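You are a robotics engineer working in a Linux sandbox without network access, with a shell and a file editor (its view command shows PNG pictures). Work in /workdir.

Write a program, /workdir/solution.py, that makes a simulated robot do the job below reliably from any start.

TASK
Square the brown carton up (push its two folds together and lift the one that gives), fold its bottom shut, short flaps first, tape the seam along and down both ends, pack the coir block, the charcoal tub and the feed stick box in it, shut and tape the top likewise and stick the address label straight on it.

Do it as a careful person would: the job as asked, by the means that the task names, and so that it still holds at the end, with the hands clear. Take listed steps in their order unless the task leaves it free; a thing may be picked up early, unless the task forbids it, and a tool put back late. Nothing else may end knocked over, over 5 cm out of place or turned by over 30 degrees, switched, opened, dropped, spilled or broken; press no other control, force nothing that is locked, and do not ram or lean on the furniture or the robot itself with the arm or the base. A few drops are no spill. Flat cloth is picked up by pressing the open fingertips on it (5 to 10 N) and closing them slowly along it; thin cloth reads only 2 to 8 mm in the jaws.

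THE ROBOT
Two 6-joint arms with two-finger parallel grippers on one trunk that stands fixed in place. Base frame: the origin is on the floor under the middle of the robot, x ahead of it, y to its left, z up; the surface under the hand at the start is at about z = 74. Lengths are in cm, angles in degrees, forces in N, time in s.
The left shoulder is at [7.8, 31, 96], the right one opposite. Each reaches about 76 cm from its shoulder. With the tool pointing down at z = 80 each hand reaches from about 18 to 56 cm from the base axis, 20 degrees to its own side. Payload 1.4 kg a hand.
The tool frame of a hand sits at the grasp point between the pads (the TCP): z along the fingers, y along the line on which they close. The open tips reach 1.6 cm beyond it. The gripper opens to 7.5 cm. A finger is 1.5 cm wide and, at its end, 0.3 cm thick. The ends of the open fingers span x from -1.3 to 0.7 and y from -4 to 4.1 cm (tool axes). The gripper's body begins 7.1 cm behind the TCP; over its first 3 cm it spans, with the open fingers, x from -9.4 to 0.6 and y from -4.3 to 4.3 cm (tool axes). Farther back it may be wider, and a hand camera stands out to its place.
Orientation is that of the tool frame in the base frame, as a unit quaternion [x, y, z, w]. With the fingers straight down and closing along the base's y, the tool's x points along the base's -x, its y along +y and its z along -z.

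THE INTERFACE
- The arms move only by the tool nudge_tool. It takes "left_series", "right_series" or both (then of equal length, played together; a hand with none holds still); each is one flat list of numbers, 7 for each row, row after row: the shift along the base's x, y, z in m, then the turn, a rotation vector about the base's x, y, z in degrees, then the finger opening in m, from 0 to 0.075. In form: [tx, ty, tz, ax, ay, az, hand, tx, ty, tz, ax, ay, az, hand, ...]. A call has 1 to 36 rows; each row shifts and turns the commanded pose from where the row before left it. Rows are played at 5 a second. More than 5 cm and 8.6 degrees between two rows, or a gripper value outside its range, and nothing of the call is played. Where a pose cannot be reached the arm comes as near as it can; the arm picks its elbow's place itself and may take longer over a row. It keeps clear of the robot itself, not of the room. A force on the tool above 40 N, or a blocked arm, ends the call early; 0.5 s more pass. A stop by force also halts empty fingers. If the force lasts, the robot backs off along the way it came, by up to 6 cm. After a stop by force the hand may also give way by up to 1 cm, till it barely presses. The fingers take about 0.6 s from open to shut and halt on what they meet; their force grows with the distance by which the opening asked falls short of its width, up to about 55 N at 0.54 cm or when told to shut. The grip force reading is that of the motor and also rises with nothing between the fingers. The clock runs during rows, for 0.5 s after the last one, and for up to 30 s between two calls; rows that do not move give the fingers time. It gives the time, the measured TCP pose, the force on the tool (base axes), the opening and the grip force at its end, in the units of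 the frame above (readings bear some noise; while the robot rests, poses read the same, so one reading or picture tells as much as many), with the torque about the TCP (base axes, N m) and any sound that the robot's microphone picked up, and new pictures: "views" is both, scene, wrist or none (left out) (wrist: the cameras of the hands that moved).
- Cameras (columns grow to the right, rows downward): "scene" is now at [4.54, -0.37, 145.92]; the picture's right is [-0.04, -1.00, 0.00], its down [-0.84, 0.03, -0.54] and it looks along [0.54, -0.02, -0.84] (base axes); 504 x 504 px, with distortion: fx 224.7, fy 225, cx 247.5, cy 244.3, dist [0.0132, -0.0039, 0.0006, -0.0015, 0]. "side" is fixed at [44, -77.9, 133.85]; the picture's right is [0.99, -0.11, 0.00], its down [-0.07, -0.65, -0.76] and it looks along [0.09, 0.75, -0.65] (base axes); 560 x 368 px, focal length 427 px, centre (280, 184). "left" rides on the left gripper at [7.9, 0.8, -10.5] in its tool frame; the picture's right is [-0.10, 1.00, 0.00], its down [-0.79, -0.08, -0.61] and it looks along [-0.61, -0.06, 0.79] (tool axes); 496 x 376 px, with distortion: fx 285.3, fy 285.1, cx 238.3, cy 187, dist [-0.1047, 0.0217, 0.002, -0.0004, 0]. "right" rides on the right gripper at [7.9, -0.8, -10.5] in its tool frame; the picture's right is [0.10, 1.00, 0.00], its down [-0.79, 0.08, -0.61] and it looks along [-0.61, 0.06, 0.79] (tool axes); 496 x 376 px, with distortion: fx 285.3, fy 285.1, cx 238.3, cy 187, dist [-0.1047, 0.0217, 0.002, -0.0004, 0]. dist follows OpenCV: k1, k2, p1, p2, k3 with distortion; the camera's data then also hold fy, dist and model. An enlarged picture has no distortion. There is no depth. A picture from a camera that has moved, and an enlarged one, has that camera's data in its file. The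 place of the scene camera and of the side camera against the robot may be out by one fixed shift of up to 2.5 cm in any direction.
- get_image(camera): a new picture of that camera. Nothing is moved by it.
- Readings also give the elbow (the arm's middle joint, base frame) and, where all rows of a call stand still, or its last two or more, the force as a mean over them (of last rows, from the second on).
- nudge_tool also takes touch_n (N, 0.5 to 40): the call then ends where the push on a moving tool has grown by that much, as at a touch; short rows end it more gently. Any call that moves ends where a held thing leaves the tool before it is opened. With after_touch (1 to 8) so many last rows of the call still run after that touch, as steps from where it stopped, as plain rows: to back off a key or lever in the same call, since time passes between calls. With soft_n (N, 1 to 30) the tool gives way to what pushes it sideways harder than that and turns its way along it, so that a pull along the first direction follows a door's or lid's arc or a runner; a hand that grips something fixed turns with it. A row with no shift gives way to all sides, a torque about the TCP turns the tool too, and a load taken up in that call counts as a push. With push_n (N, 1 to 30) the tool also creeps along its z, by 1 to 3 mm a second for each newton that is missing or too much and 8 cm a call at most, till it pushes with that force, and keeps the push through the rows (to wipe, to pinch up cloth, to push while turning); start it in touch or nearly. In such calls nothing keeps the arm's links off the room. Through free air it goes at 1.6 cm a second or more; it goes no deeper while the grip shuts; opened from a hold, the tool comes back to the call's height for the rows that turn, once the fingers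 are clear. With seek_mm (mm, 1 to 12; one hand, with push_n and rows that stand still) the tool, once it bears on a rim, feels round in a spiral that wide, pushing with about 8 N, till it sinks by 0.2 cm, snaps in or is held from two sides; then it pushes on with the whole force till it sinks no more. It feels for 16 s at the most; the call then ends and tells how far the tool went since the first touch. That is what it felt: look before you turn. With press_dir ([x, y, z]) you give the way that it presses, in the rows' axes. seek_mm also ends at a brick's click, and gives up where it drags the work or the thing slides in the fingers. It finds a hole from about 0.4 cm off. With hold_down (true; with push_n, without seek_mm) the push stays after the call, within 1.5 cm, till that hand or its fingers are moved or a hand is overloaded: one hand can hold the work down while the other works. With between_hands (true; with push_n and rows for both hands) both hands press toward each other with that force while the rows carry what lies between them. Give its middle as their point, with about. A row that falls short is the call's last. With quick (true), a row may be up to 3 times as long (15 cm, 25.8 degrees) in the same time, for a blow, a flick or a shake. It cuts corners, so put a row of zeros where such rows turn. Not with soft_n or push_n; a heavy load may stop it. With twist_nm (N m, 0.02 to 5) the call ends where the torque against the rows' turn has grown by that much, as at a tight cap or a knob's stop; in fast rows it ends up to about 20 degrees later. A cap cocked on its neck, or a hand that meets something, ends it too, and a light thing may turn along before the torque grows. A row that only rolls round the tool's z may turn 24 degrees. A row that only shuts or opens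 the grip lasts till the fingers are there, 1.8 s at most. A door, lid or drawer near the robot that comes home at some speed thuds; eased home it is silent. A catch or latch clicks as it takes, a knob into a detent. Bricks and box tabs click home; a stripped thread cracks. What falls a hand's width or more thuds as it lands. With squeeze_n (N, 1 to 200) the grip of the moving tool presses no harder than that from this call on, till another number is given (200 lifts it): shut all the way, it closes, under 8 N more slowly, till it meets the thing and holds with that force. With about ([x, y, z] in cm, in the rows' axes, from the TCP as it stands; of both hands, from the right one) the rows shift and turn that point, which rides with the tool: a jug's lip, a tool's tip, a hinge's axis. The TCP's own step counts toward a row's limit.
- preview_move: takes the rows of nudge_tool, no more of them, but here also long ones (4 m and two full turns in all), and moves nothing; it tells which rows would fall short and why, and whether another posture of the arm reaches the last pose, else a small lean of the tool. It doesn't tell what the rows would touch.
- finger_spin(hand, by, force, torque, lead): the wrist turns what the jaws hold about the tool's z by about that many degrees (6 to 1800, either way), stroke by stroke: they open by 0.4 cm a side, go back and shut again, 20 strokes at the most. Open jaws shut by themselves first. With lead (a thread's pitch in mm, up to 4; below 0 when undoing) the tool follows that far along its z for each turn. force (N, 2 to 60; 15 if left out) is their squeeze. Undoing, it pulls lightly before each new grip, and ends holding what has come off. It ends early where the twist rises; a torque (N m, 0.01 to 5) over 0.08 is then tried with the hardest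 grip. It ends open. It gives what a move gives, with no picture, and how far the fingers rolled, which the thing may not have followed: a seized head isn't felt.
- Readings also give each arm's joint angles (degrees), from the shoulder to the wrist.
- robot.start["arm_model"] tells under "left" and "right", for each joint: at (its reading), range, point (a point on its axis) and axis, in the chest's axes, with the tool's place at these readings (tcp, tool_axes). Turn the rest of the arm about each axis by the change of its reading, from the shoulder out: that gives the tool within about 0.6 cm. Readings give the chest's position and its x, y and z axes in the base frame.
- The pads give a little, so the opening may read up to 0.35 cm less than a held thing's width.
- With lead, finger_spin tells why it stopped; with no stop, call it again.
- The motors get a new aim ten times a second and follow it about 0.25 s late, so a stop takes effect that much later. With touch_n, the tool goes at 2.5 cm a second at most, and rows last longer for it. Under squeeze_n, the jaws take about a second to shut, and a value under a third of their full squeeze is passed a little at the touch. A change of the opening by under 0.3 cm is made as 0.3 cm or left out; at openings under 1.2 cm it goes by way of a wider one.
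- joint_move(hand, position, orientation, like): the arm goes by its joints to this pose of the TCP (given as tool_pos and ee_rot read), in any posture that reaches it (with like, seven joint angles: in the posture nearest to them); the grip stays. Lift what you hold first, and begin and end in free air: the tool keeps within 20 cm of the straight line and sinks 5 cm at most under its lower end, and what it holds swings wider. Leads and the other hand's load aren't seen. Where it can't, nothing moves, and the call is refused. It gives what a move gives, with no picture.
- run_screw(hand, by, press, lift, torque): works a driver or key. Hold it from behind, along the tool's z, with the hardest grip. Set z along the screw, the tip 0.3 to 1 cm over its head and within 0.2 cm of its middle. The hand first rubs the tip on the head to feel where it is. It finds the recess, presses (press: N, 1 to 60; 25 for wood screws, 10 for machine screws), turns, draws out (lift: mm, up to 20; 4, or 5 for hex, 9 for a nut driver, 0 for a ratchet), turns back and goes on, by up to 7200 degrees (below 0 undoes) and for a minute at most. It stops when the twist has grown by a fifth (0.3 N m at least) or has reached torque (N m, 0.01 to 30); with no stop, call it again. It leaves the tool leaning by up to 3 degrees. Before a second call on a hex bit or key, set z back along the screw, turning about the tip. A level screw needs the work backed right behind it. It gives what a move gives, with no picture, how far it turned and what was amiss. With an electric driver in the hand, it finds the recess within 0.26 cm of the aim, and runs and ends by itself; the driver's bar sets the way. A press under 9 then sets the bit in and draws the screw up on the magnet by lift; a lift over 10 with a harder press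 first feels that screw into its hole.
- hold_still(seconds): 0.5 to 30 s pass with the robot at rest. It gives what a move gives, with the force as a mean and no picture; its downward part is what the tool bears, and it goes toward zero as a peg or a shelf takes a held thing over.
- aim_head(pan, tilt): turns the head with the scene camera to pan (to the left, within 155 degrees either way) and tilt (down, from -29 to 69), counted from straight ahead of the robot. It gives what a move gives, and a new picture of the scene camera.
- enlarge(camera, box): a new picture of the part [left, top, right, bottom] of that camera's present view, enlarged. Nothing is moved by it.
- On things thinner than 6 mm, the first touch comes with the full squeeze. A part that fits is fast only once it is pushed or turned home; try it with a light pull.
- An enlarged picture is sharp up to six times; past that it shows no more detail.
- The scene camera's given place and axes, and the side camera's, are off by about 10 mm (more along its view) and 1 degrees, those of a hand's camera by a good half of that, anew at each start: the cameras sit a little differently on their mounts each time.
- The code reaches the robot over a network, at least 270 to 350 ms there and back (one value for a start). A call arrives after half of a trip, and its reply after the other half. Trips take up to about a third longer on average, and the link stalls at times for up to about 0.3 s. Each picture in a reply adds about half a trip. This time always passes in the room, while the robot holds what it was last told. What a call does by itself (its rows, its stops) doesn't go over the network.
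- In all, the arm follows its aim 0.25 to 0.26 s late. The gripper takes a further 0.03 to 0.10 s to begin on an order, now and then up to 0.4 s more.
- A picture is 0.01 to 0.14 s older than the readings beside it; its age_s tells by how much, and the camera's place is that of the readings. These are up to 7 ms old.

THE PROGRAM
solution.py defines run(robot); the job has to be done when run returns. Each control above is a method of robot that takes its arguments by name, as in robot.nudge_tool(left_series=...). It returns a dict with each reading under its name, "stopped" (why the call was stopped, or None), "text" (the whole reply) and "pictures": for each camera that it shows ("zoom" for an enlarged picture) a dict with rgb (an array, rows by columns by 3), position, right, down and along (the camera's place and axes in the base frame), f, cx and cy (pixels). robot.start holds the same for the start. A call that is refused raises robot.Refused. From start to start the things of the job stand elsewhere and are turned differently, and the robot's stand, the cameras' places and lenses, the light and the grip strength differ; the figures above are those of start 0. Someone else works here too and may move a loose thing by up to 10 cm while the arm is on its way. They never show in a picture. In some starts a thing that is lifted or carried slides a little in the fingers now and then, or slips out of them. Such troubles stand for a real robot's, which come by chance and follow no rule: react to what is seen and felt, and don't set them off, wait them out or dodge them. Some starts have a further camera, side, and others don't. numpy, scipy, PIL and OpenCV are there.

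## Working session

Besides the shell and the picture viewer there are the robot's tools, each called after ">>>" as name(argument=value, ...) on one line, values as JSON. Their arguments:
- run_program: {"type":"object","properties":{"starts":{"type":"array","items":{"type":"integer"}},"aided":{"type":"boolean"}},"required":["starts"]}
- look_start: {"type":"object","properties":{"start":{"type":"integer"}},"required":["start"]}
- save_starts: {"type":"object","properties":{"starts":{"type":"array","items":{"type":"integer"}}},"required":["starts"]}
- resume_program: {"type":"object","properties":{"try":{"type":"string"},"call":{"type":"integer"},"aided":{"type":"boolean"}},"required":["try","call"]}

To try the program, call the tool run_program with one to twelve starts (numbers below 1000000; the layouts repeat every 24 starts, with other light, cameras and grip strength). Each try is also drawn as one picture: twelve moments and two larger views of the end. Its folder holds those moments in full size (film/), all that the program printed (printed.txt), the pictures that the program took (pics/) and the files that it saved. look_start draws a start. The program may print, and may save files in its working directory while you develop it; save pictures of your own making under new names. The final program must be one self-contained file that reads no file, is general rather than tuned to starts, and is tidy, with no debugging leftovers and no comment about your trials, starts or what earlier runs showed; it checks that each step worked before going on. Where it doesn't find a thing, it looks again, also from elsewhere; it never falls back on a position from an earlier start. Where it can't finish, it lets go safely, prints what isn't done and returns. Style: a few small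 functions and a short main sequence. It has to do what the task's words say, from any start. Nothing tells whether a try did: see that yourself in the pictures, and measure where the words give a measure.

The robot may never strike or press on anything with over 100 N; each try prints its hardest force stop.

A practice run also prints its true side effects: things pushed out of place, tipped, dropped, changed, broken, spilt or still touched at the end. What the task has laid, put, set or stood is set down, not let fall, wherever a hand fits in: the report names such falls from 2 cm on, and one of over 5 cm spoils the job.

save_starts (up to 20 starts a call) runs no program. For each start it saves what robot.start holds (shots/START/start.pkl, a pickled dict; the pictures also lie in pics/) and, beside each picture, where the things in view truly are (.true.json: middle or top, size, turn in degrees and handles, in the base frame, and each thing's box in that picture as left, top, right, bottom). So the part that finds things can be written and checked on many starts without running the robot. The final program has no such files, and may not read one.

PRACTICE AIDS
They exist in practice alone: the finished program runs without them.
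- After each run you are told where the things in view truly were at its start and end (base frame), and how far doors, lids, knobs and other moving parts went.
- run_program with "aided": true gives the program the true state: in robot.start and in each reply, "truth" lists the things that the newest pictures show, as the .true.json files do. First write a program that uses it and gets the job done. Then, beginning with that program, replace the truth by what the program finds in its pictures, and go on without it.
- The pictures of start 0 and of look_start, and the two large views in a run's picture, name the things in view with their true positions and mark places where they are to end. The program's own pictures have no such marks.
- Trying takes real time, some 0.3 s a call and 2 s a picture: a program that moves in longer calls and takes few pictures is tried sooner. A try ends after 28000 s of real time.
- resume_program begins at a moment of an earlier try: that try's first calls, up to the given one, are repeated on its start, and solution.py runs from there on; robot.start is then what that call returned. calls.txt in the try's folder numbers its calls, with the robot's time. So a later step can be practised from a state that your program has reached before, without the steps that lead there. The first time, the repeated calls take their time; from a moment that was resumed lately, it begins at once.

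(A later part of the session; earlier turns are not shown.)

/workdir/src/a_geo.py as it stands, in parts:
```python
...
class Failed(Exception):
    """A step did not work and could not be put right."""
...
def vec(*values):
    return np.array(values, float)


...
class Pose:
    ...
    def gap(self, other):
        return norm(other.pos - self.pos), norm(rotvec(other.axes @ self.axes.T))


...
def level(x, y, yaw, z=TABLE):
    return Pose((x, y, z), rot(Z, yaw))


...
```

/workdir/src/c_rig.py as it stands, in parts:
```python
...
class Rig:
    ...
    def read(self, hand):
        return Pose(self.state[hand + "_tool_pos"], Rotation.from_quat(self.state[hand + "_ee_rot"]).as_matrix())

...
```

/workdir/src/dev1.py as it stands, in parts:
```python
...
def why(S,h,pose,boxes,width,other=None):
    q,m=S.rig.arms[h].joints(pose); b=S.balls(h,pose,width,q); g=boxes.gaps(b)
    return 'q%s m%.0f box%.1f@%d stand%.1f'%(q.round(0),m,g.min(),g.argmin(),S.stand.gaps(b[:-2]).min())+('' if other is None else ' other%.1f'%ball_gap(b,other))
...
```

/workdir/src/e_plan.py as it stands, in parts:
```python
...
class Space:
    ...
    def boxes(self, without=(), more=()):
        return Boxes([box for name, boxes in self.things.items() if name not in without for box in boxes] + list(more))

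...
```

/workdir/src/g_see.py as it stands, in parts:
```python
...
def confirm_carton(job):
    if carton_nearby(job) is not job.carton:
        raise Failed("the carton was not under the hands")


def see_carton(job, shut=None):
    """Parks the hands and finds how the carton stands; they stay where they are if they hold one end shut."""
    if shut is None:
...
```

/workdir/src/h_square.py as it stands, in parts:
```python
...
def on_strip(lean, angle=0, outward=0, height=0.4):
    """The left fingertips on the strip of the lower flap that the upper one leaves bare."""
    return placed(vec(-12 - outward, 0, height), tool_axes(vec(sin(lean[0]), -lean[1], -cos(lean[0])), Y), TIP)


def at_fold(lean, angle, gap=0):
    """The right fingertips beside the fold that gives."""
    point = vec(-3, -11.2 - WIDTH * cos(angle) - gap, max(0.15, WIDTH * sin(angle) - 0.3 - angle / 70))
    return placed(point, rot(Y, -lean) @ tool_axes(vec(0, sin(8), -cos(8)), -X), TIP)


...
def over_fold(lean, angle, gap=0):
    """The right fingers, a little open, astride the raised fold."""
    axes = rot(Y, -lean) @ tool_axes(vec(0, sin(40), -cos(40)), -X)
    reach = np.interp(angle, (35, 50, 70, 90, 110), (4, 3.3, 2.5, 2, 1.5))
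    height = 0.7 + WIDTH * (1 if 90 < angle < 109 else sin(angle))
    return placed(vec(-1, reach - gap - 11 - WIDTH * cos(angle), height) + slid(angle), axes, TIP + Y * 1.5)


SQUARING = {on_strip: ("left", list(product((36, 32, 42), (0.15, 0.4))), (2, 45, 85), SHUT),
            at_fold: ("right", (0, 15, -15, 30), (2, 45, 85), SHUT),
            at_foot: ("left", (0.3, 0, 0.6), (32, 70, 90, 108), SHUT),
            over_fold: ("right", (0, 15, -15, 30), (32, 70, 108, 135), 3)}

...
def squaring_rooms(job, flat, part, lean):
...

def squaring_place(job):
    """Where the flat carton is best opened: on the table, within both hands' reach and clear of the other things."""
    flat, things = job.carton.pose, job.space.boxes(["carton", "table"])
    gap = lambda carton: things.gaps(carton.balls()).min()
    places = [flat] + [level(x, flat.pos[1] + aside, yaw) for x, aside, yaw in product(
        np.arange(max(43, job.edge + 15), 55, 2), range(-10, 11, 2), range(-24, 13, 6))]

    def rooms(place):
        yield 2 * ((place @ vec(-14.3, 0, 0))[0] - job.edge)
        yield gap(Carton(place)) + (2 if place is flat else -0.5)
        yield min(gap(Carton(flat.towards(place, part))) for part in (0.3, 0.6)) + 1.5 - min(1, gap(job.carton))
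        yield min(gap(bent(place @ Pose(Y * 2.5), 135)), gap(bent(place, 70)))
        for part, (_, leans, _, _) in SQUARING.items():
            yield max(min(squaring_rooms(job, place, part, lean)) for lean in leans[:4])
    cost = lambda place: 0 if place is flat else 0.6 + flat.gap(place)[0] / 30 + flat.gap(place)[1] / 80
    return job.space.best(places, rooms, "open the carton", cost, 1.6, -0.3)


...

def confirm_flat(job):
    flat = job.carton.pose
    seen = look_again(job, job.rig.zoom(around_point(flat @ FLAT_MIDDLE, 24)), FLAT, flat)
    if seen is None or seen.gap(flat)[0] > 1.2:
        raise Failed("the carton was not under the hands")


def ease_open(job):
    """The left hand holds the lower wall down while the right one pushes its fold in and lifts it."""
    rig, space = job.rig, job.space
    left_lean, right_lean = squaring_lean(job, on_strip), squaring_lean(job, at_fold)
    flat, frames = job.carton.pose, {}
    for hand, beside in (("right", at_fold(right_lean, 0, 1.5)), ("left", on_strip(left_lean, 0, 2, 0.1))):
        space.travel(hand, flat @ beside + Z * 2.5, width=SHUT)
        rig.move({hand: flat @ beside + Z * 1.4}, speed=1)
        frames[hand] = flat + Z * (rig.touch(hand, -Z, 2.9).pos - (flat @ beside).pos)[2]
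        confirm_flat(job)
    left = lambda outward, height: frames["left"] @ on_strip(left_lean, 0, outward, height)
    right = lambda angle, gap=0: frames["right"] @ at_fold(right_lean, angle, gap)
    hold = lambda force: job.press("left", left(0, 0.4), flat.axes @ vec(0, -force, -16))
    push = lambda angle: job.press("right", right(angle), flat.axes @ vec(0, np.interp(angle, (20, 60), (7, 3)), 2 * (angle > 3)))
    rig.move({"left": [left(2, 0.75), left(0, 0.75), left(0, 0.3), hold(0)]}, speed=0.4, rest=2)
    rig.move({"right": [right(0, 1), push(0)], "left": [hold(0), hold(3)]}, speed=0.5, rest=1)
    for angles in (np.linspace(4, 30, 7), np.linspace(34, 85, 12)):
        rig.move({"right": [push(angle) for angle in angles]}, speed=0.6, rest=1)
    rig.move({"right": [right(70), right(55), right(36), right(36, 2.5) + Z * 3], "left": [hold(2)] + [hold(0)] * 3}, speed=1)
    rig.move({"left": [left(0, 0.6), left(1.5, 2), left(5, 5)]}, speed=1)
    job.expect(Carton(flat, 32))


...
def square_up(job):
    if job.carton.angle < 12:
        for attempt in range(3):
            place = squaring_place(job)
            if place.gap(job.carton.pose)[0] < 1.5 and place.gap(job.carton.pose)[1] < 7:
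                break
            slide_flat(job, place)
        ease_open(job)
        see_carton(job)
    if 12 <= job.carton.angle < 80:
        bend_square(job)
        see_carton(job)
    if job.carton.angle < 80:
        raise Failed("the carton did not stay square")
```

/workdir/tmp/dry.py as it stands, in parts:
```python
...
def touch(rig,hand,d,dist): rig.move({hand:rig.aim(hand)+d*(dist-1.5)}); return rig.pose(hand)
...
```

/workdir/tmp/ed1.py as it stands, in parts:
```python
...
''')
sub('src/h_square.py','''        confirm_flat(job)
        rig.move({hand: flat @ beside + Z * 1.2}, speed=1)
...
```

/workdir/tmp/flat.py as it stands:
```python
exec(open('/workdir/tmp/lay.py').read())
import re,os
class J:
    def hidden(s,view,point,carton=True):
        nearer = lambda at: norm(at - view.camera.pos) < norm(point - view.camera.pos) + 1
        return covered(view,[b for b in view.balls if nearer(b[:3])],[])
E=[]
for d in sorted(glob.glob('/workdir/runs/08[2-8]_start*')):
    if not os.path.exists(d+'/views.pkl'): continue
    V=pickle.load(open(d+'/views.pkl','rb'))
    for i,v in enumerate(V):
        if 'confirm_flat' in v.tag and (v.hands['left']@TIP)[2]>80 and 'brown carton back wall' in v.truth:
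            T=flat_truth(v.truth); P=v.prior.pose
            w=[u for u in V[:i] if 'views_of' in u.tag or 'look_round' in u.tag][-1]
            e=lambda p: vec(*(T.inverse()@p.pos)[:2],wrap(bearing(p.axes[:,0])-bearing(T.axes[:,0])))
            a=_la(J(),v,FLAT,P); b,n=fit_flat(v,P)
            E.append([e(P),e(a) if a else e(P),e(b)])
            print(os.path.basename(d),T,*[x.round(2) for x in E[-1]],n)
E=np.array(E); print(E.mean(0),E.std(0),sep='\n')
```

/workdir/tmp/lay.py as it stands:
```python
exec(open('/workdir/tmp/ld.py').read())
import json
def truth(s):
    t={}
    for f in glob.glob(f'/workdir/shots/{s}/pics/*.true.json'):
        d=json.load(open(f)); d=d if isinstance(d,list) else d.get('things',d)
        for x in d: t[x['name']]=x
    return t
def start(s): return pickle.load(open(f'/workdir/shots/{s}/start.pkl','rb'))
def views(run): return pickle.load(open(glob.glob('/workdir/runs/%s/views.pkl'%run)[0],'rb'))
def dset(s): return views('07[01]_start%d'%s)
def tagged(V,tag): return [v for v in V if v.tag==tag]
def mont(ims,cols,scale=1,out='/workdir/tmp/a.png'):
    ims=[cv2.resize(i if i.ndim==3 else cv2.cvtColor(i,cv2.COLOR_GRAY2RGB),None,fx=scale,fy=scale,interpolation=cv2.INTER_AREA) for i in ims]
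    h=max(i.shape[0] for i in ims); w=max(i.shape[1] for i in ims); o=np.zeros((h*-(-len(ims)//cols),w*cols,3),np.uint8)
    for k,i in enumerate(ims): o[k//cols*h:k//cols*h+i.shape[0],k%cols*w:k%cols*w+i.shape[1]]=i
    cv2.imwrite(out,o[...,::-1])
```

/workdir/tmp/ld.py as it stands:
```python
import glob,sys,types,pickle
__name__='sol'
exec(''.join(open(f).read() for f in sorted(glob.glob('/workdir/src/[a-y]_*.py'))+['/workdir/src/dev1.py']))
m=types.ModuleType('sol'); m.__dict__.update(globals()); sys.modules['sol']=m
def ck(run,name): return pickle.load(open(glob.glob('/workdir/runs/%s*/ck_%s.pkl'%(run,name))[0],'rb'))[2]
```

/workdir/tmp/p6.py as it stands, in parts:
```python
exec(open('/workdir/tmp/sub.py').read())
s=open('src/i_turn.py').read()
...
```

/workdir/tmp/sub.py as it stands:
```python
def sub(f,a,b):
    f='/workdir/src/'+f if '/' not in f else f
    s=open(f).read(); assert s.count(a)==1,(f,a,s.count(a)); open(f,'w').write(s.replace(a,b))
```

```bash
cd /workdir && grep -h "> square the carton\|> open the carton" runs/088_start*/log.txt | cut -c1-100 | awk '{printf "%s | ", $0} /open/{print ""}' | cut -c1-400 | head -40; cat > tmp/t69b.py <<'EOF'
exec(open('/workdir/tmp/lay.py').read())
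job=ck('088_start69',1); S=job.space
print(job.edge,job.carton.pose,{k:v for k,v in job.places.items()})
for flat in (level(51.7,-24.5,-2),level(50,-25,-6),level(50,-25,-12),level(50,-22,-6)):
  print(flat)
  for lean in (15,30,36):
    for a,g in((32,0),(32,4.5),(32,3.5),(95,3)):
        print('  ',lean,a,g,why(S,'right',flat@over_fold(lean,a,g)+Z*g/2,S.boxes(['carton']),3))
EOF
python tmp/t69b.py
```

```text
   > open the carton P(47.0,-18.5,74.0;0) room 1.5 2s | 
   > open the carton P(46.2,-18.2,74.0;1) room 1.4 0s | 
   > square the carton 36 0.15 room 1.5 0s |    > square the carton 0 room 2.6 0s |    > square the carton 0.3 room 1.6 0s |    > square the carton 15 room 1.4 0s |    > open the carton P(50.2,-15.3,74.0;6) room 1.5 1s | 
   > open the carton P(50.2,-15.7,74.0;7) room 1.0 0s | 
   > square the carton 36 0.4 room 1.1 0s |    > square the carton 0 room 1.7 0s |    > square the carton 0.3 room 1.6 0s |    > square the carton 30 room 1.5 0s |    > open the carton P(49.5,-25.2,74.0;-6) room 1.1 1s | 
   > open the carton P(49.5,-25.5,74.0;-6) room 1.1 1s | 
   > square the carton 36 0.4 room 0.8 0s |    > square the carton 15 room 1.4 0s |    > open the carton P(49.5,-25.5,74.0;-6) room 1.1 1s | 
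   > open the carton P(49.5,-25.4,74.0;-6) room 1.1 1s | 
   > square the carton 36 0.4 room 1.1 0s |    > square the carton 15 room 1.4 0s |    > open the carton P(51.5,-24.2,74.0;-6) room 1.1 1s | 
   > open the carton P(51.5,-24.7,74.0;-6) room 1.1 1s | 
   > square the carton 36 0.4 room 1.1 0s |    > square the carton 15 room 1.7 0s |    > square the carton 0.6 room 1.1 0s |    > square the carton 0.6 room 1.1 0s |    > square the carton 0.6 room 1.1 0s |    > square the carton 0.6 room 1.1 0s |    > open the carton P(46.8,-21.3,74.0;-6) room 1.5 2s | 
   > open the carton P(46.7,-22.2,74.0;-5) room 1.5 0s | 
   > square the carton 36 0.15 room 1.5 0s |    > square the carton 0 room 2.6 0s |    > square the carton 0.3 room 1.6 0s |    > square the carton 15 room 1.7 0s |    > open the carton P(53.8,-24.4,74.0;-6) room 1.1 2s | 
   > open the carton P(51.8,-25.0,74.0;-6) room 1.1 1s | 
   > open the carton P(53.0,-25.1,74.0;-6) room 1.1 0s | 
   > square the carton 36 0.4 room 1.1 0s |    > square the carton 0 room 1.3 0s |    > square the carton 0.6 room 1.1 0s |    > square the carton 30 room 1.6 0s |    > open the carton P(45.5,-13.8,74.0;-2) room 1.5 0s | 
   > square the carton 36 0.15 room 1.5 0s |    > square the carton 0 room 2.6 0s |    > square the carton 0.3 room 1.6 0s |    > square the carton 0 room 1.4 0s |    > open the carton P(47.0,-16.3,74.0;0) room 1.5 1s | 
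   > open the carton P(46.0,-16.5,74.0;-1) room 1.2 0s | 
   > square the carton 36 0.15 room 1.2 0s |    > square the carton 0 room 2.6 0s |    > square the carton 0.3 room 1.6 0s |    > square the carton 15 room 2.9 0s |    > open the carton P(47.0,-9.0,74.0;0) room 1.5 3s | 
   > open the carton P(46.2,-9.1,74.0;-5) room 1.5 0s | 
   > square the carton 36 0.15 room 1.5 0s |    > square the carton 0 room 2.6 0s |    > square the carton 0.3 room 1.6 0s |    > square the carton 0 room 1.9 0s |    > open the carton P(46.7,-4.8,74.0;4) room 1.5 0s | 
   > square the carton 36 0.15 room 1.5 0s |    > square the carton 0 room 2.6 0s |    > square the carton 0.3 room 1.6 0s |    > square the carton 0 room 1.5 0s |    > open the carton P(45.3,-18.0,74.0;-1) room 1.1 0s | 
   > square the carton 36 0.15 room 1.3 0s |    > square the carton 0 room 2.6 0s |    > square the carton 0.3 room 1.6 0s |    > square the carton 15 room 3.0 0s |    > open the carton P(45.0,-11.3,74.0;12) room 1.5 1s | 
   > open the carton P(44.2,-10.6,74.0;11) room 1.0 0s | 
   > square the carton 36 0.15 room 1.0 0s |    > square the carton 0 room 2.6 0s |    > square the carton 0.3 room 1.6 0s |    > square the carton 15 room 2.0 0s |    > open the carton P(43.5,-14.2,74.0;3) room 0.8 1s | 
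   > square the carton 32 0.15 room 0.8 0s |    > square the carton 0 room 2.6 0s |    > square the carton 0.3 room 1.2 0s |    > square the carton 15 room 2.0 0s | 
34.5 P(53.5,-25.2,74.0;-0) {'coir block': P(44.2,-7.5,74.0;-3), 'feed stick box': P(56.3,-7.0,74.0;75), 'charcoal tub': P(38.6,3.9,74.0;4), 'tape gun': P(40.0,-63.4,74.0;35), 'address label': P(64.3,-3.7,81.5;-0)}
P(51.7,-24.5,74.0;-2)
   15 32 0 q[-30.  82.  14.  98. -41. -39.] m-10 box6.6@17 stand10.3
   15 32 4.5 q[-34.  80.  14. 103. -40. -44.] m-20 box6.4@23 stand10.1
   15 32 3.5 q[-33.  80.  14. 102. -41. -43.] m-17 box6.6@26 stand10.1
   15 95 3 q[-29.  73.  14. 106. -42. -38.] m-18 box14.3@27 stand12.4
   30 32 0 q[-32.  62.  52.  68. -49. -43.] m10 box4.6@50 stand14.5
   30 32 4.5 q[-36.  79.  14.  94. -48. -49.] m-6 box6.4@50 stand9.9
   30 32 3.5 q[-35.  73.  26.  87. -48. -48.] m-1 box5.9@50 stand11.4
   30 95 3 q[-31.  58.  41.  83. -49. -41.] m4 box13.0@50 stand15.5
   36 32 0 q[-33.  57.  63.  58. -52. -44.] m17 box3.5@50 stand15.5
   36 32 4.5 q[-37.  67.  38.  78. -52. -51.] m3 box5.2@50 stand12.8
   36 32 3.5 q[-36.  64.  45.  73. -52. -49.] m6 box4.7@50 stand13.6
   36 95 3 q[-32.  51.  54.  72. -52. -42.] m11 box11.9@50 stand16.9
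P(50.0,-25.0,74.0;-6)
   15 32 0 q[-33.  66.  44.  82. -42. -37.] m5 box5.6@30 stand13.4
   15 32 4.5 q[-37.  79.  14. 103. -41. -43.] m-15 box5.2@19 stand9.8
   15 32 3.5 q[-36.  80.  14. 101. -41. -42.] m-13 box5.4@24 stand9.8
   15 95 3 q[-32.  66.  25. 100. -42. -36.] m-12 box13.5@19 stand13.6
   30 32 0 q[-35.  53.  71.  58. -48. -41.] m23 box5.5@30 stand16.4
   30 32 4.5 q[-39.  59.  52.  74. -48. -48.] m10 box5.3@21 stand14.5
   30 32 3.5 q[-38.  58.  57.  70. -48. -46.] m13 box5.4@24 stand15.0
   30 95 3 q[-34.  46.  62.  71. -48. -39.] m17 box13.5@27 stand17.9
   36 32 0 q[-36.  49.  79.  49. -52. -42.] m30 box5.1@50 stand17.2
   36 32 4.5 q[-40.  55.  62.  66. -52. -49.] m16 box5.3@21 stand15.6
   36 32 3.5 q[-39.  53.  66.  62. -52. -48.] m20 box5.4@24 stand16.1
   36 95 3 q[-35.  41.  72.  62. -51. -40.] m24 box12.7@50 stand18.9
P(50.0,-25.0,74.0;-12)
   15 32 0 q[-35.  55.  66.  67. -42. -32.] m19 box5.6@30 stand15.9
   15 32 4.5 q[-39.  61.  49.  82. -41. -38.] m6 box5.3@19 stand14.1
   15 32 3.5 q[-38.  59.  54.  79. -42. -37.] m9 box5.5@24 stand14.6
   15 95 3 q[-33.  49.  56.  81. -42. -30.] m7 box13.5@19 stand17.2
   30 32 0 q[-36.  44.  86.  46. -48. -34.] m38 box5.5@30 stand16.1
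   30 32 4.5 q[-41.  48.  73.  60. -48. -42.] m25 box5.3@21 stand17.0
   30 32 3.5 q[-40.  47.  77.  57. -48. -40.] m28 box5.4@24 stand16.7
   30 95 3 q[-35.  36.  79.  59. -48. -32.] m29 box13.5@27 stand17.3
   36 32 0 q[-37.  41.  93.  37. -51. -35.] m37 box5.5@30 stand15.7
   36 32 4.5 q[-42.  44.  81.  52. -52. -43.] m33 box5.3@21 stand16.6
   36 32 3.5 q[-41.  43.  84.  49. -51. -41.] m36 box5.4@24 stand16.3
   36 95 3 q[-36.  32.  87.  51. -51. -33.] m37 box13.5@27 stand16.4
P(50.0,-22.0,74.0;-6)
   15 32 0 q[-30.  60.  57.  73. -42. -33.] m13 box6.6@17 stand15.2
   15 32 4.5 q[-35.  69.  33.  91. -41. -39.] m-3 box6.8@27 stand12.6
   15 32 3.5 q[-34.  66.  41.  86. -41. -38.] m2 box6.8@30 stand13.5
   15 95 3 q[-29.  55.  46.  87. -42. -32.] m1 box14.9@30 stand16.2
   30 32 0 q[-32.  48.  80.  50. -48. -36.] m31 box6.7@17 stand17.6
   30 32 4.5 q[-37.  53.  65.  65. -49. -43.] m18 box6.7@27 stand16.3
   30 32 3.5 q[-36.  51.  69.  62. -49. -42.] m21 box6.7@30 stand16.7
   30 95 3 q[-31.  41.  72.  64. -48. -35.] m24 box14.7@50 stand19.1
   36 32 0 q[-33.  44.  87.  41. -51. -37.] m37 box6.8@17 stand18.1
   36 32 4.5 q[-38.  49.  73.  57. -52. -45.] m26 box6.5@50 stand17.2
   36 32 3.5 q[-36.  47.  77.  53. -52. -43.] m29 box6.4@50 stand17.5
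   36 95 3 q[-31.  36.  80.  55. -51. -35.] m32 box13.8@50 stand18.7
```

```bash
cd /workdir && sed -i 's/(v.hands\[.left.\]@TIP)\[2\]>80 and/(v.hands["left"]@TIP)[2]<76 and v.hands["left"].axes[2,2]>-0.9 and/' tmp/flat.py && python tmp/flat.py | tail -7; python - <<'EOF'
exec(open('tmp/sub.py').read())
f='src/h_square.py'
sub(f,'vec(-12 - outward, 0, height)','vec(-11.9 - outward, 0, height)')
sub(f,'over_fold: ("right", (0, 15, -15, 30), (32, 70, 108, 135), 3)}','over_fold: ("right", (0, 15, -15, 30, 37), (32, 70, 108, 135), 3)}')
sub(f,'''def squaring_place(job):''','''def squaring_reach(job, flat):
    """The room for each of the four poses; the strongest leans are kept in reserve."""
    for part, (_, leans, _, _) in SQUARING.items():
        yield max(min(squaring_rooms(job, flat, part, lean)) for lean in leans[:4])


def squaring_place(job):''')
sub(f,'''        for part, (_, leans, _, _) in SQUARING.items():
            yield max(min(squaring_rooms(job, place, part, lean)) for lean in leans[:4])
    cost''','''        yield from squaring_reach(job, place)
    cost''')
sub(f,'''def confirm_flat(job):
    flat = job.carton.pose
''','''def confirm_flat(job):
    """Checks that the flat carton still lies there, and gives its pose by its edges."""
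    flat = job.carton.pose
''')
sub(f,'''        raise Failed("the carton was not under the hands")


def ease_open''','''        raise Failed("the carton was not under the hands")
    return seen


def ease_open''')
sub(f,'''    flat, frames = job.carton.pose, {}
''','''    flat, lower = job.carton.pose, {}
''')
sub(f,'''        frames[hand] = flat + Z * (rig.touch(hand, -Z, 2.9).pos - (flat @ beside).pos)[2]
        confirm_flat(job)
    left = lambda outward, height: frames["left"] @ on_strip(left_lean, 0, outward, height)
    right = lambda angle, gap=0: frames["right"] @ at_fold(right_lean, angle, gap)
''','''        lower[hand] = Z * (rig.touch(hand, -Z, 2.9).pos - (flat @ beside).pos)[2]
        flat = confirm_flat(job)
    left = lambda outward, height: flat @ on_strip(left_lean, 0, outward, height) + lower["left"]
    right = lambda angle, gap=0: flat @ at_fold(right_lean, angle, gap) + lower["right"]
''')
sub(f,'''            place = squaring_place(job)
            if place.gap(job.carton.pose)[0] < 1.5 and place.gap(job.carton.pose)[1] < 7:
                break
''','''            flat, place = job.carton.pose, squaring_place(job)
            if place is flat or all(place.gap(flat) < vec(1.5, 7)) and min(squaring_reach(job, flat)) > 0.2:
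                break
''')
EOF
cat src/i_turn.py src/g_see.py
```

```text
088_start78 P(43.1,-13.5,74.0;2) [ 0.33 -0.67  0.83] [ 0.12 -0.55  0.4 ] [ 0.06 -0.53  0.46] 120
[[ 0.23 -0.25  0.4 ]
 [ 0.04 -0.18 -0.26]
 [ 0.02 -0.13 -0.42]]
[[0.24 0.34 0.62]
 [0.15 0.31 0.4 ]
 [0.18 0.3  0.83]]


# ---------------------------------------------------------------- turning the carton over

def flap_grip(carton, flap, depth, along, skew, side):
    """The tool pose that pinches a flap at this depth from its crease, coming in its plane at a skew."""
    return carton.flap(*flap) @ Pose((depth, along, CARD / 2), tool_axes(-heading(skew), side * heading(skew + 90)))


def lying_place(job, place):
    return vec(max(49, job.edge + 15.5), place[1] + 3, 25)


def taping_place(place):
    """The carton turned further on the spot, so that the left hand can hold it out of the right arm's way."""
    return vec(*place[:2], min(36, 45.5 + place[1] / 2))


def working_place(job):
    """Where the carton is to stand (x, y, yaw): with its seam in the gun's reach and room round it."""
    things, square = job.space.boxes(["carton", "table"]), Carton(Pose(), 90)

    def rooms(place):
        for stance in (place, taping_place(place)):
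            yield things.gaps(square.moved(*stance, 90).balls()).min()
        yield things.gaps(square.moved(*lying_place(job, place), 180).balls()).min() + 3
    places = product(np.arange(max(43, job.edge + 13), 50.6, 1.5), range(-25, -14, 2), [28])
    return vec(*job.space.best(places, rooms, "make room for the carton",
                               lambda place: (place[0] + abs(place[1] + 21 - 0.4 * (place[0] - 43))) / 3, 8, -1))


def packing_place(job):
    """The working place, or one further right if that leaves too little room to take the goods."""
    goods = Boxes([box for name in SIZES for box in job.space.things[name]])
    gap = goods.gaps(Carton(Pose(), 90).moved(*job.place, 270).balls()).min()
    return job.place - Y * (7.5 - gap) * (gap < 4)


def stand_up(job, goal):
    """Raises the lying carton by its upper long flap until it stands on its top at goal (x, y, yaw)."""
    rig, space, carton, flap = job.rig, job.space, job.carton, ("back", BOTTOM)
    start = carton.stance()
    far = ((carton.corners() - carton.middle()) @ heading(start[2])).max()

    def pivoted(tip, lift, bend):
        middle = vec(*goal[:2], 0) + heading(goal[2]) * (7.8 * sin(tip) - far * cos(tip) - 7.8)
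        return vec(*middle[:2], goal[2], tip, lift, bend)
    path = [carton.moved(*state[:5]).changed(flaps={flap: state[5]}) for state in (
        *np.linspace(vec(*start, 0, -25), pivoted(62, 0.7, -12), 8),
        pivoted(70, 0.3, -13), pivoted(80, 0, -13), pivoted(90, 0.1, -14), pivoted(90, 0, -4))]
    keys = [(path[k], job.around(path[k])) for k in (11, 0, 4, 7)]
    grip = lambda state, o: flap_grip(state, flap, 5.6, *o[1:])
    entry = lambda o: Pose(grip(carton, o).pos, grip(path[0], o).axes)
    before = lambda o: drawn_back(entry(o), 3) + carton.flap(*flap).axes[:, 0] * 4
    after = lambda o: drawn_back(grip(path[-1], o), 3) + Z * 4

    def rooms(o):
        yield space.room(o[0], before(o), space.boxes(), 5)
        yield space.room(o[0], after(o), keys[0][1], 3)
        for state, boxes in keys:
            yield space.room(o[0], grip(state, o), boxes, 0.3, touch=(grip(state, o).pos, 7))
    options = product(SIDE, range(-8, 9, 4), range(-70, 71, 10), (1, -1))
    choice = space.best(options, rooms, "stand the carton up", lambda o: abs(o[1]) / 10 + abs(o[2]) / 100)
    hand = choice[0]
    job.park(other_hand(hand))
    space.travel(hand, before(choice), width=5)
    rig.move({hand: entry(choice)}, speed=1.5, rest=1)
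    confirm_carton(job)
    rig.move({hand: grip(path[0], choice)}, speed=0.5, grip=SHUT)
    job.pinch(hand)
    rig.move({hand: [grip(state, choice) for state in path[1:8]]}, speed=1.5)
    rig.move({hand: [grip(state, choice) for state in path[8:]]}, speed=0.8, rest=2)
    rig.set_grip(hand, 3)
    rig.move({hand: after(choice)}, speed=1.5)
    job.expect(path[-1])


def walk(job, states, hinge, most_roll):
    """Two fingertips take the carton by its end walls like a hinge and lead it through sixteen states.

    Their corners give a better hold than their flat edge does.
    """
    rig, space, force = job.rig, job.space, 12 if job.taped else 5
    path = [job.carton.moved(*state) for state in states]
    keys = [(k, job.around(path[k])) for k in (0, 15, 7, 4, 11)]

    def pose(hand, axes, k, gap=0):
        state, rolled = path[k], min(states[k][3] - states[0][3], most_roll)
        out = state.pose.axes[:, 1] * SIDE[hand]
        point = state.pose @ hinge + out * (LENGTH / 2 + CARD + gap)
        return touching(point, rot(Z, states[k][2]) @ rot(Y, rolled) @ axes, out)
    turns = {}
    for hand, side in SIDE.items():
        rooms = lambda axes: (space.room(hand, pose(hand, axes, k, gap), boxes, SHUT,
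                                         touch=(pose(hand, axes, k) @ TIP, 6)) for gap in (0, 2.5) for k, boxes in keys)
        turns[hand] = space.best(tips_first(tool_turns(75, 15, -Y * side), Y * side), rooms, "clamp the carton",
                                 lambda axes: 2 + 2 * side * axes[1, 2] + 2 * (-side * axes[1, 0] > 0.75), least=-0.1)

    def clamp(steps, force, gap=0, **options):
        rig.move({hand: [job.press(hand, pose(hand, turns[hand], k, gap), -path[k].pose.axes[:, 1] * side * force)
                         for k in steps] for hand, side in SIDE.items()}, **options)
    for hand in SIDE:
        space.travel(hand, pose(hand, turns[hand], 0, 2.5), width=SHUT)
    confirm_carton(job)
    clamp([0], 0, speed=0.8)
    clamp([0], force, speed=0.6, rest=1)
    clamp(range(1, 11), force, speed=2.5)
    clamp(range(11, 16), min(force, 8), speed=1.2, rest=1)
    clamp([15], 0, speed=0.6)
    clamp([15], 0, 2.5, speed=1)
    job.expect(path[-1])


def tip_over(job, goal):
    """Walks the carton over its far edge to goal (x, y, yaw)."""
    carton, start = job.carton, job.carton.stance()
    rest = 90 * round(start[3] / 90)
    hinge, balance = {90: (vec(-3.2, 0, 3.8), 37), 180: (vec(3.3, 0, 5.9), 42)}[rest]
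    far, high = ((carton.corners() - carton.middle()) @ heading(start[2])).max(), carton.middle()[2] - TABLE

    def pivoted(tip, short=0.0):
        middle = vec(*goal[:2], 0) + heading(goal[2]) * (high * sin(tip) - far * cos(tip) - high - short)
        return vec(*middle[:2], goal[2], rest + tip, np.interp(tip - balance, (-5, 0, 12), (1.2, 1.2, 0)))
    walk(job, [*np.linspace(vec(*start, 0), pivoted(balance - 4, 3), 8), pivoted(balance, 1.5),
               *(pivoted(tip) for tip in np.linspace(balance + 6, 90, 7))], hinge, balance)


def shift_to(job, goal, distance, turn):
    """Slides the standing carton to goal (x, y, yaw), unless it is within this distance and turn of it."""
    start = job.carton.stance()
    if norm(start[:2] - goal[:2]) > distance or abs(start[2] - goal[2]) > turn:
        walk(job, np.linspace(vec(*start, 0), vec(*goal, start[3], 0), 16), vec(-1, 0, 7.8), 0)
        see_carton(job)


def turn_to(job, tip):
    """Turns the carton on until it is tipped by this much: 90 is bottom up, 270 upright."""
    for attempt in range(5):
        now = 90 * round(job.carton.stance()[3] / 90)
        if now == tip:
            return
        if not 0 <= now < tip:
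            break
        if now == 0:
            square_up(job)
            job.place = working_place(job)
            job.bay = packing_place(job)
            stand_up(job, job.place)
        else:
            tip_over(job, lying_place(job, job.place) if now == 90 else job.bay)
        see_carton(job)
    raise Failed("the carton does not stand the right way up")


# ---------------------------------------------------------------- seeing the opened carton

class Likeness:
    """Rates a carton by how well its faces, drawn into a picture, meet the card's colour and the edges there."""

    def __init__(self, sight, table_from, shrink):
        self.view, self.shrink, eye = sight.view, shrink, sight.view.camera.pos
        small = lambda image: cv2.resize(np.float32(image), None, fx=1 / shrink, fy=1 / shrink, interpolation=cv2.INTER_AREA)
        self.seen, self.per_cm = small(sight.seen) > 0.99, self.view.focal[0] / shrink / 70
        grid = np.moveaxis(np.indices(self.seen.shape)[::-1], 0, -1)
        self.rays = np.float32(self.view.rays((grid + 0.5) * shrink - 0.5))
        on_table = eye[0] + self.rays[..., 0] * (TABLE - eye[2]) / self.rays[..., 2] > table_from
        card = -small(np.max([sight.evidence[colour] for colour in ("plain", "yellow", "green")], 0))
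        self.card = np.where(on_table & (small(sight.evidence["dark"]) < 0), card, card.clip(None, 0))
        bright = tints(self.view.rgb)[..., 2]
        self.lit = ((small(bright) - self.view.grey[2] + 0.42) / 0.2).clip(-1, 1) * (self.card > 0.3)
        fluting = (small(cv2.GaussianBlur(abs(bright - cv2.GaussianBlur(bright, (0, 0), 1.5)), (0, 0), 1)) - 0.03).clip(0)
        tint = cv2.GaussianBlur(small(tints(self.view.rgb) * (1.5, 1.5, 1)), (0, 0), 0.7)
        steps = [np.linalg.norm(np.roll(tint, 2, axis) - np.roll(tint, -1, axis), axis=2) + 2 * fluting for axis in (0, 1)]
        self.edges = [(step / (np.hypot(*steps) + 0.1) - 0.25) * self.seen / 3 for step in steps]

    def draw(self, carton):
        """The number of the panel that is seen at each pixel."""
        faces, depths = np.zeros(self.seen.shape, np.uint8), np.full(self.seen.shape, 1e3, np.float32)
        boxes, camera = carton.boxes(), self.view.camera
        corners = np.array([pose @ (half * [(1, 1, 0), (1, -1, 0), (-1, -1, 0), (-1, 1, 0)]) for pose, half in boxes])
        pixels, ranges = (self.view.pixels(corners) + 0.5) / self.shrink - 0.5, (camera.inverse() @ corners)[..., 2]
        for number, (pose, _) in enumerate(boxes):
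            low, high = (np.clip(end(pixels[number], 0), 0, min(faces.shape) - 1).astype(int) for end in (np.min, np.max))
            window = np.s_[low[1]:high[1] + 2, low[0]:high[0] + 2]
            inside = cv2.fillConvexPoly(0 * faces[window], np.int32((pixels[number] - low) * 16), 1, shift=4) > 0
            normal = np.float32(pose.axes[:, 2] / ((pose.pos - camera.pos) @ pose.axes[:, 2]))
            depth = 1 / (self.rays[window] @ normal).clip(*np.float32([1 / ranges[number].max(), 1 / ranges[number].min()]))
            inside &= depth < depths[window] - 0.02
            faces[window][inside], depths[window][inside] = number + 1, depth[inside]
        return faces

    def misshaded(self, carton, faces):
        """Where the brightness is not as it should be: outer faces that look upwards are bright, steep and inner ones dark."""
        shades = [np.interp(pose.axes[2, 2], (0.05, 0.25, 0.72, 0.95), (-1, 0, 0, 1))
                  if (self.view.camera.pos - pose.pos) @ pose.axes[:, 2] > 0 else -1 for pose, _ in carton.boxes()]
        return (-np.float32([0] + shades)[faces] * self.lit).clip(0)

    def score(self, carton):
        faces = self.draw(carton)
        edges = sum(self.edges[axis][np.roll(faces, 2, axis) != np.roll(faces, -1, axis)].sum() for axis in (0, 1))
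        filled = (self.card + 0.4 * abs(self.lit))[faces > 0].sum() - 0.8 * self.misshaded(carton, faces).sum()
        return filled / self.per_cm ** 2 + 2 * edges / self.per_cm

    def quality(self, carton):
        """Near 1 if card, rightly shaded, fills the carton's outline and ends there."""
        faces, band = self.draw(carton), np.ones((2 * int(self.per_cm) + 1,) * 2, np.uint8)
        inside = np.uint8(binary_fill_holes(faces))
        share = lambda part, wrong: (wrong[part > 0] > 0.3).sum() / (20 + (part * self.seen).sum())
        return (1 - share(inside - cv2.erode(inside, band), -self.card) - share(cv2.dilate(inside, band) - inside, self.card)
                - share(inside, self.misshaded(carton, faces)))


def climb(rate, carton, step, least_step, flaps=()):
    """Tries small changes of the carton's place, its walls' angle and these flaps, and keeps what rates better."""
    random, best = np.random.default_rng(0), rate(carton)
    while step > least_step:
        change = step * random.normal(size=4 + len(flaps)) * (random.random(4 + len(flaps)) < 2 / (4 + len(flaps)))
        if change.any():
            trial = carton.changed(angle=np.clip(carton.angle + 5 * change[3], 2, 120),
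                                   flaps={flap: carton.flaps[flap] + 10 * turn for flap, turn in zip(flaps, change[4:])})
            trial = trial.moved(*carton.stance() + change[:4] * (1, 1, 5, 0))
            score = rate(trial)
            carton, best, step = (trial, score, step) if score > best else (carton, best, step * 0.985)
    return carton


def fit_carton_to(coarse, fine, guess, shut):
    """Fits the carton's place, the angle of its walls and the flaps that show at its upper end."""
    end = {90: BOTTOM, 270: TOP}.get(90 * round(guess.stance()[3] / 90))
    walls = () if end in (None, *shut) else LONG + SHORT * all(guess.flaps[wall, end] < 20 for wall in LONG)
    flaps = [(wall, end) for wall in walls]
    doubt = lambda carton: sum(min(2.5, abs(carton.flaps[flap] - guess.flaps[flap]) / 8) for flap in flaps)
    rough, exact = (lambda carton, likeness=likeness: likeness.score(carton) - doubt(carton) for likeness in (coarse, fine))
    carton = climb(rough, guess, 2, 0.2)
    for flap in flaps * 2:
        carton = max((carton.changed(flaps={flap: angle}) for angle in np.arange(-12, 103, 3.0)), key=exact)
        carton = climb(exact, carton, 0.25, 0.15)
    return climb(exact, carton, 0.4, 0.04, flaps)


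def carton_likenesses(job, radius):
    view = job.rig.zoom(around_point(job.carton.middle(), radius))
    balls = np.vstack([job.space.balls(hand, job.rig.pose(hand)) for hand in SIDE])
    sight = Sight(view, covered(view, balls, [box for name in (COIR, GUN) for box in job.space.things.get(name, [])]))
    return Likeness(sight, job.edge, 3), Likeness(sight, job.edge, 1.5)


def other_guesses(job, coarse):
    """The likeliest states of a carton that is not as expected: moved, toppled, or not changed as it was meant to be."""
    states = [(job.carton, 0), (job.seen, 0)]
    if job.carton.stance()[3] < 45:
        states += [(job.carton.changed(angle=angle), 0) for angle in (2, 20, 40, 62, 86)]
    else:
        states += [(job.carton, -90), (job.carton, 90)]
    for state, toppled in states:
        x, y, yaw, tip = state.stance()
        places = product(x + np.arange(-16, 17, 4), y + np.arange(-16, 17, 4), yaw + vec(-15, 0, 15))
        guess = max((state.moved(*place, 90 * round(tip / 90) + toppled) for place in places), key=coarse.score)
        guess = climb(coarse.score, guess, 2, 0.4)
        yield coarse.score(guess) - abs(toppled) / 6, guess


def carton_nearby(job):
    """The expected carton, or the same one elsewhere if the picture clearly says so; the hands may hide much of it."""
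    coarse = carton_likenesses(job, 24)[0]
    carton = climb(coarse.score, job.carton, 3, 0.3)
    moved = abs(carton.corners() - job.carton.corners()).max() > 1.5
    return carton if moved and coarse.score(carton) > coarse.score(job.carton) + 25 else job.carton


def confirm_carton(job):
    if carton_nearby(job) is not job.carton:
        raise Failed("the carton was not under the hands")


def see_carton(job, shut=None):
    """Parks the hands and finds how the carton stands; they stay where they are if they hold one end shut."""
    if shut is None:
        job.expect(carton_nearby(job))
        job.park()
    coarse, fine = carton_likenesses(job, 21)
    carton = fit_carton_to(coarse, fine, job.carton, job.taped | {shut})
    if fine.quality(carton) < 0.75 and shut is None:
        job.expect(max(other_guesses(job, carton_likenesses(job, 36)[0]), key=lambda guess: guess[0])[1])
        coarse, fine = carton_likenesses(job, 21)
        carton = fit_carton_to(coarse, fine, job.carton, job.taped)
    if fine.quality(carton) < 0.55:
        raise Failed("the carton is not to be made out")
    job.seen = carton
    job.expect(carton)
```

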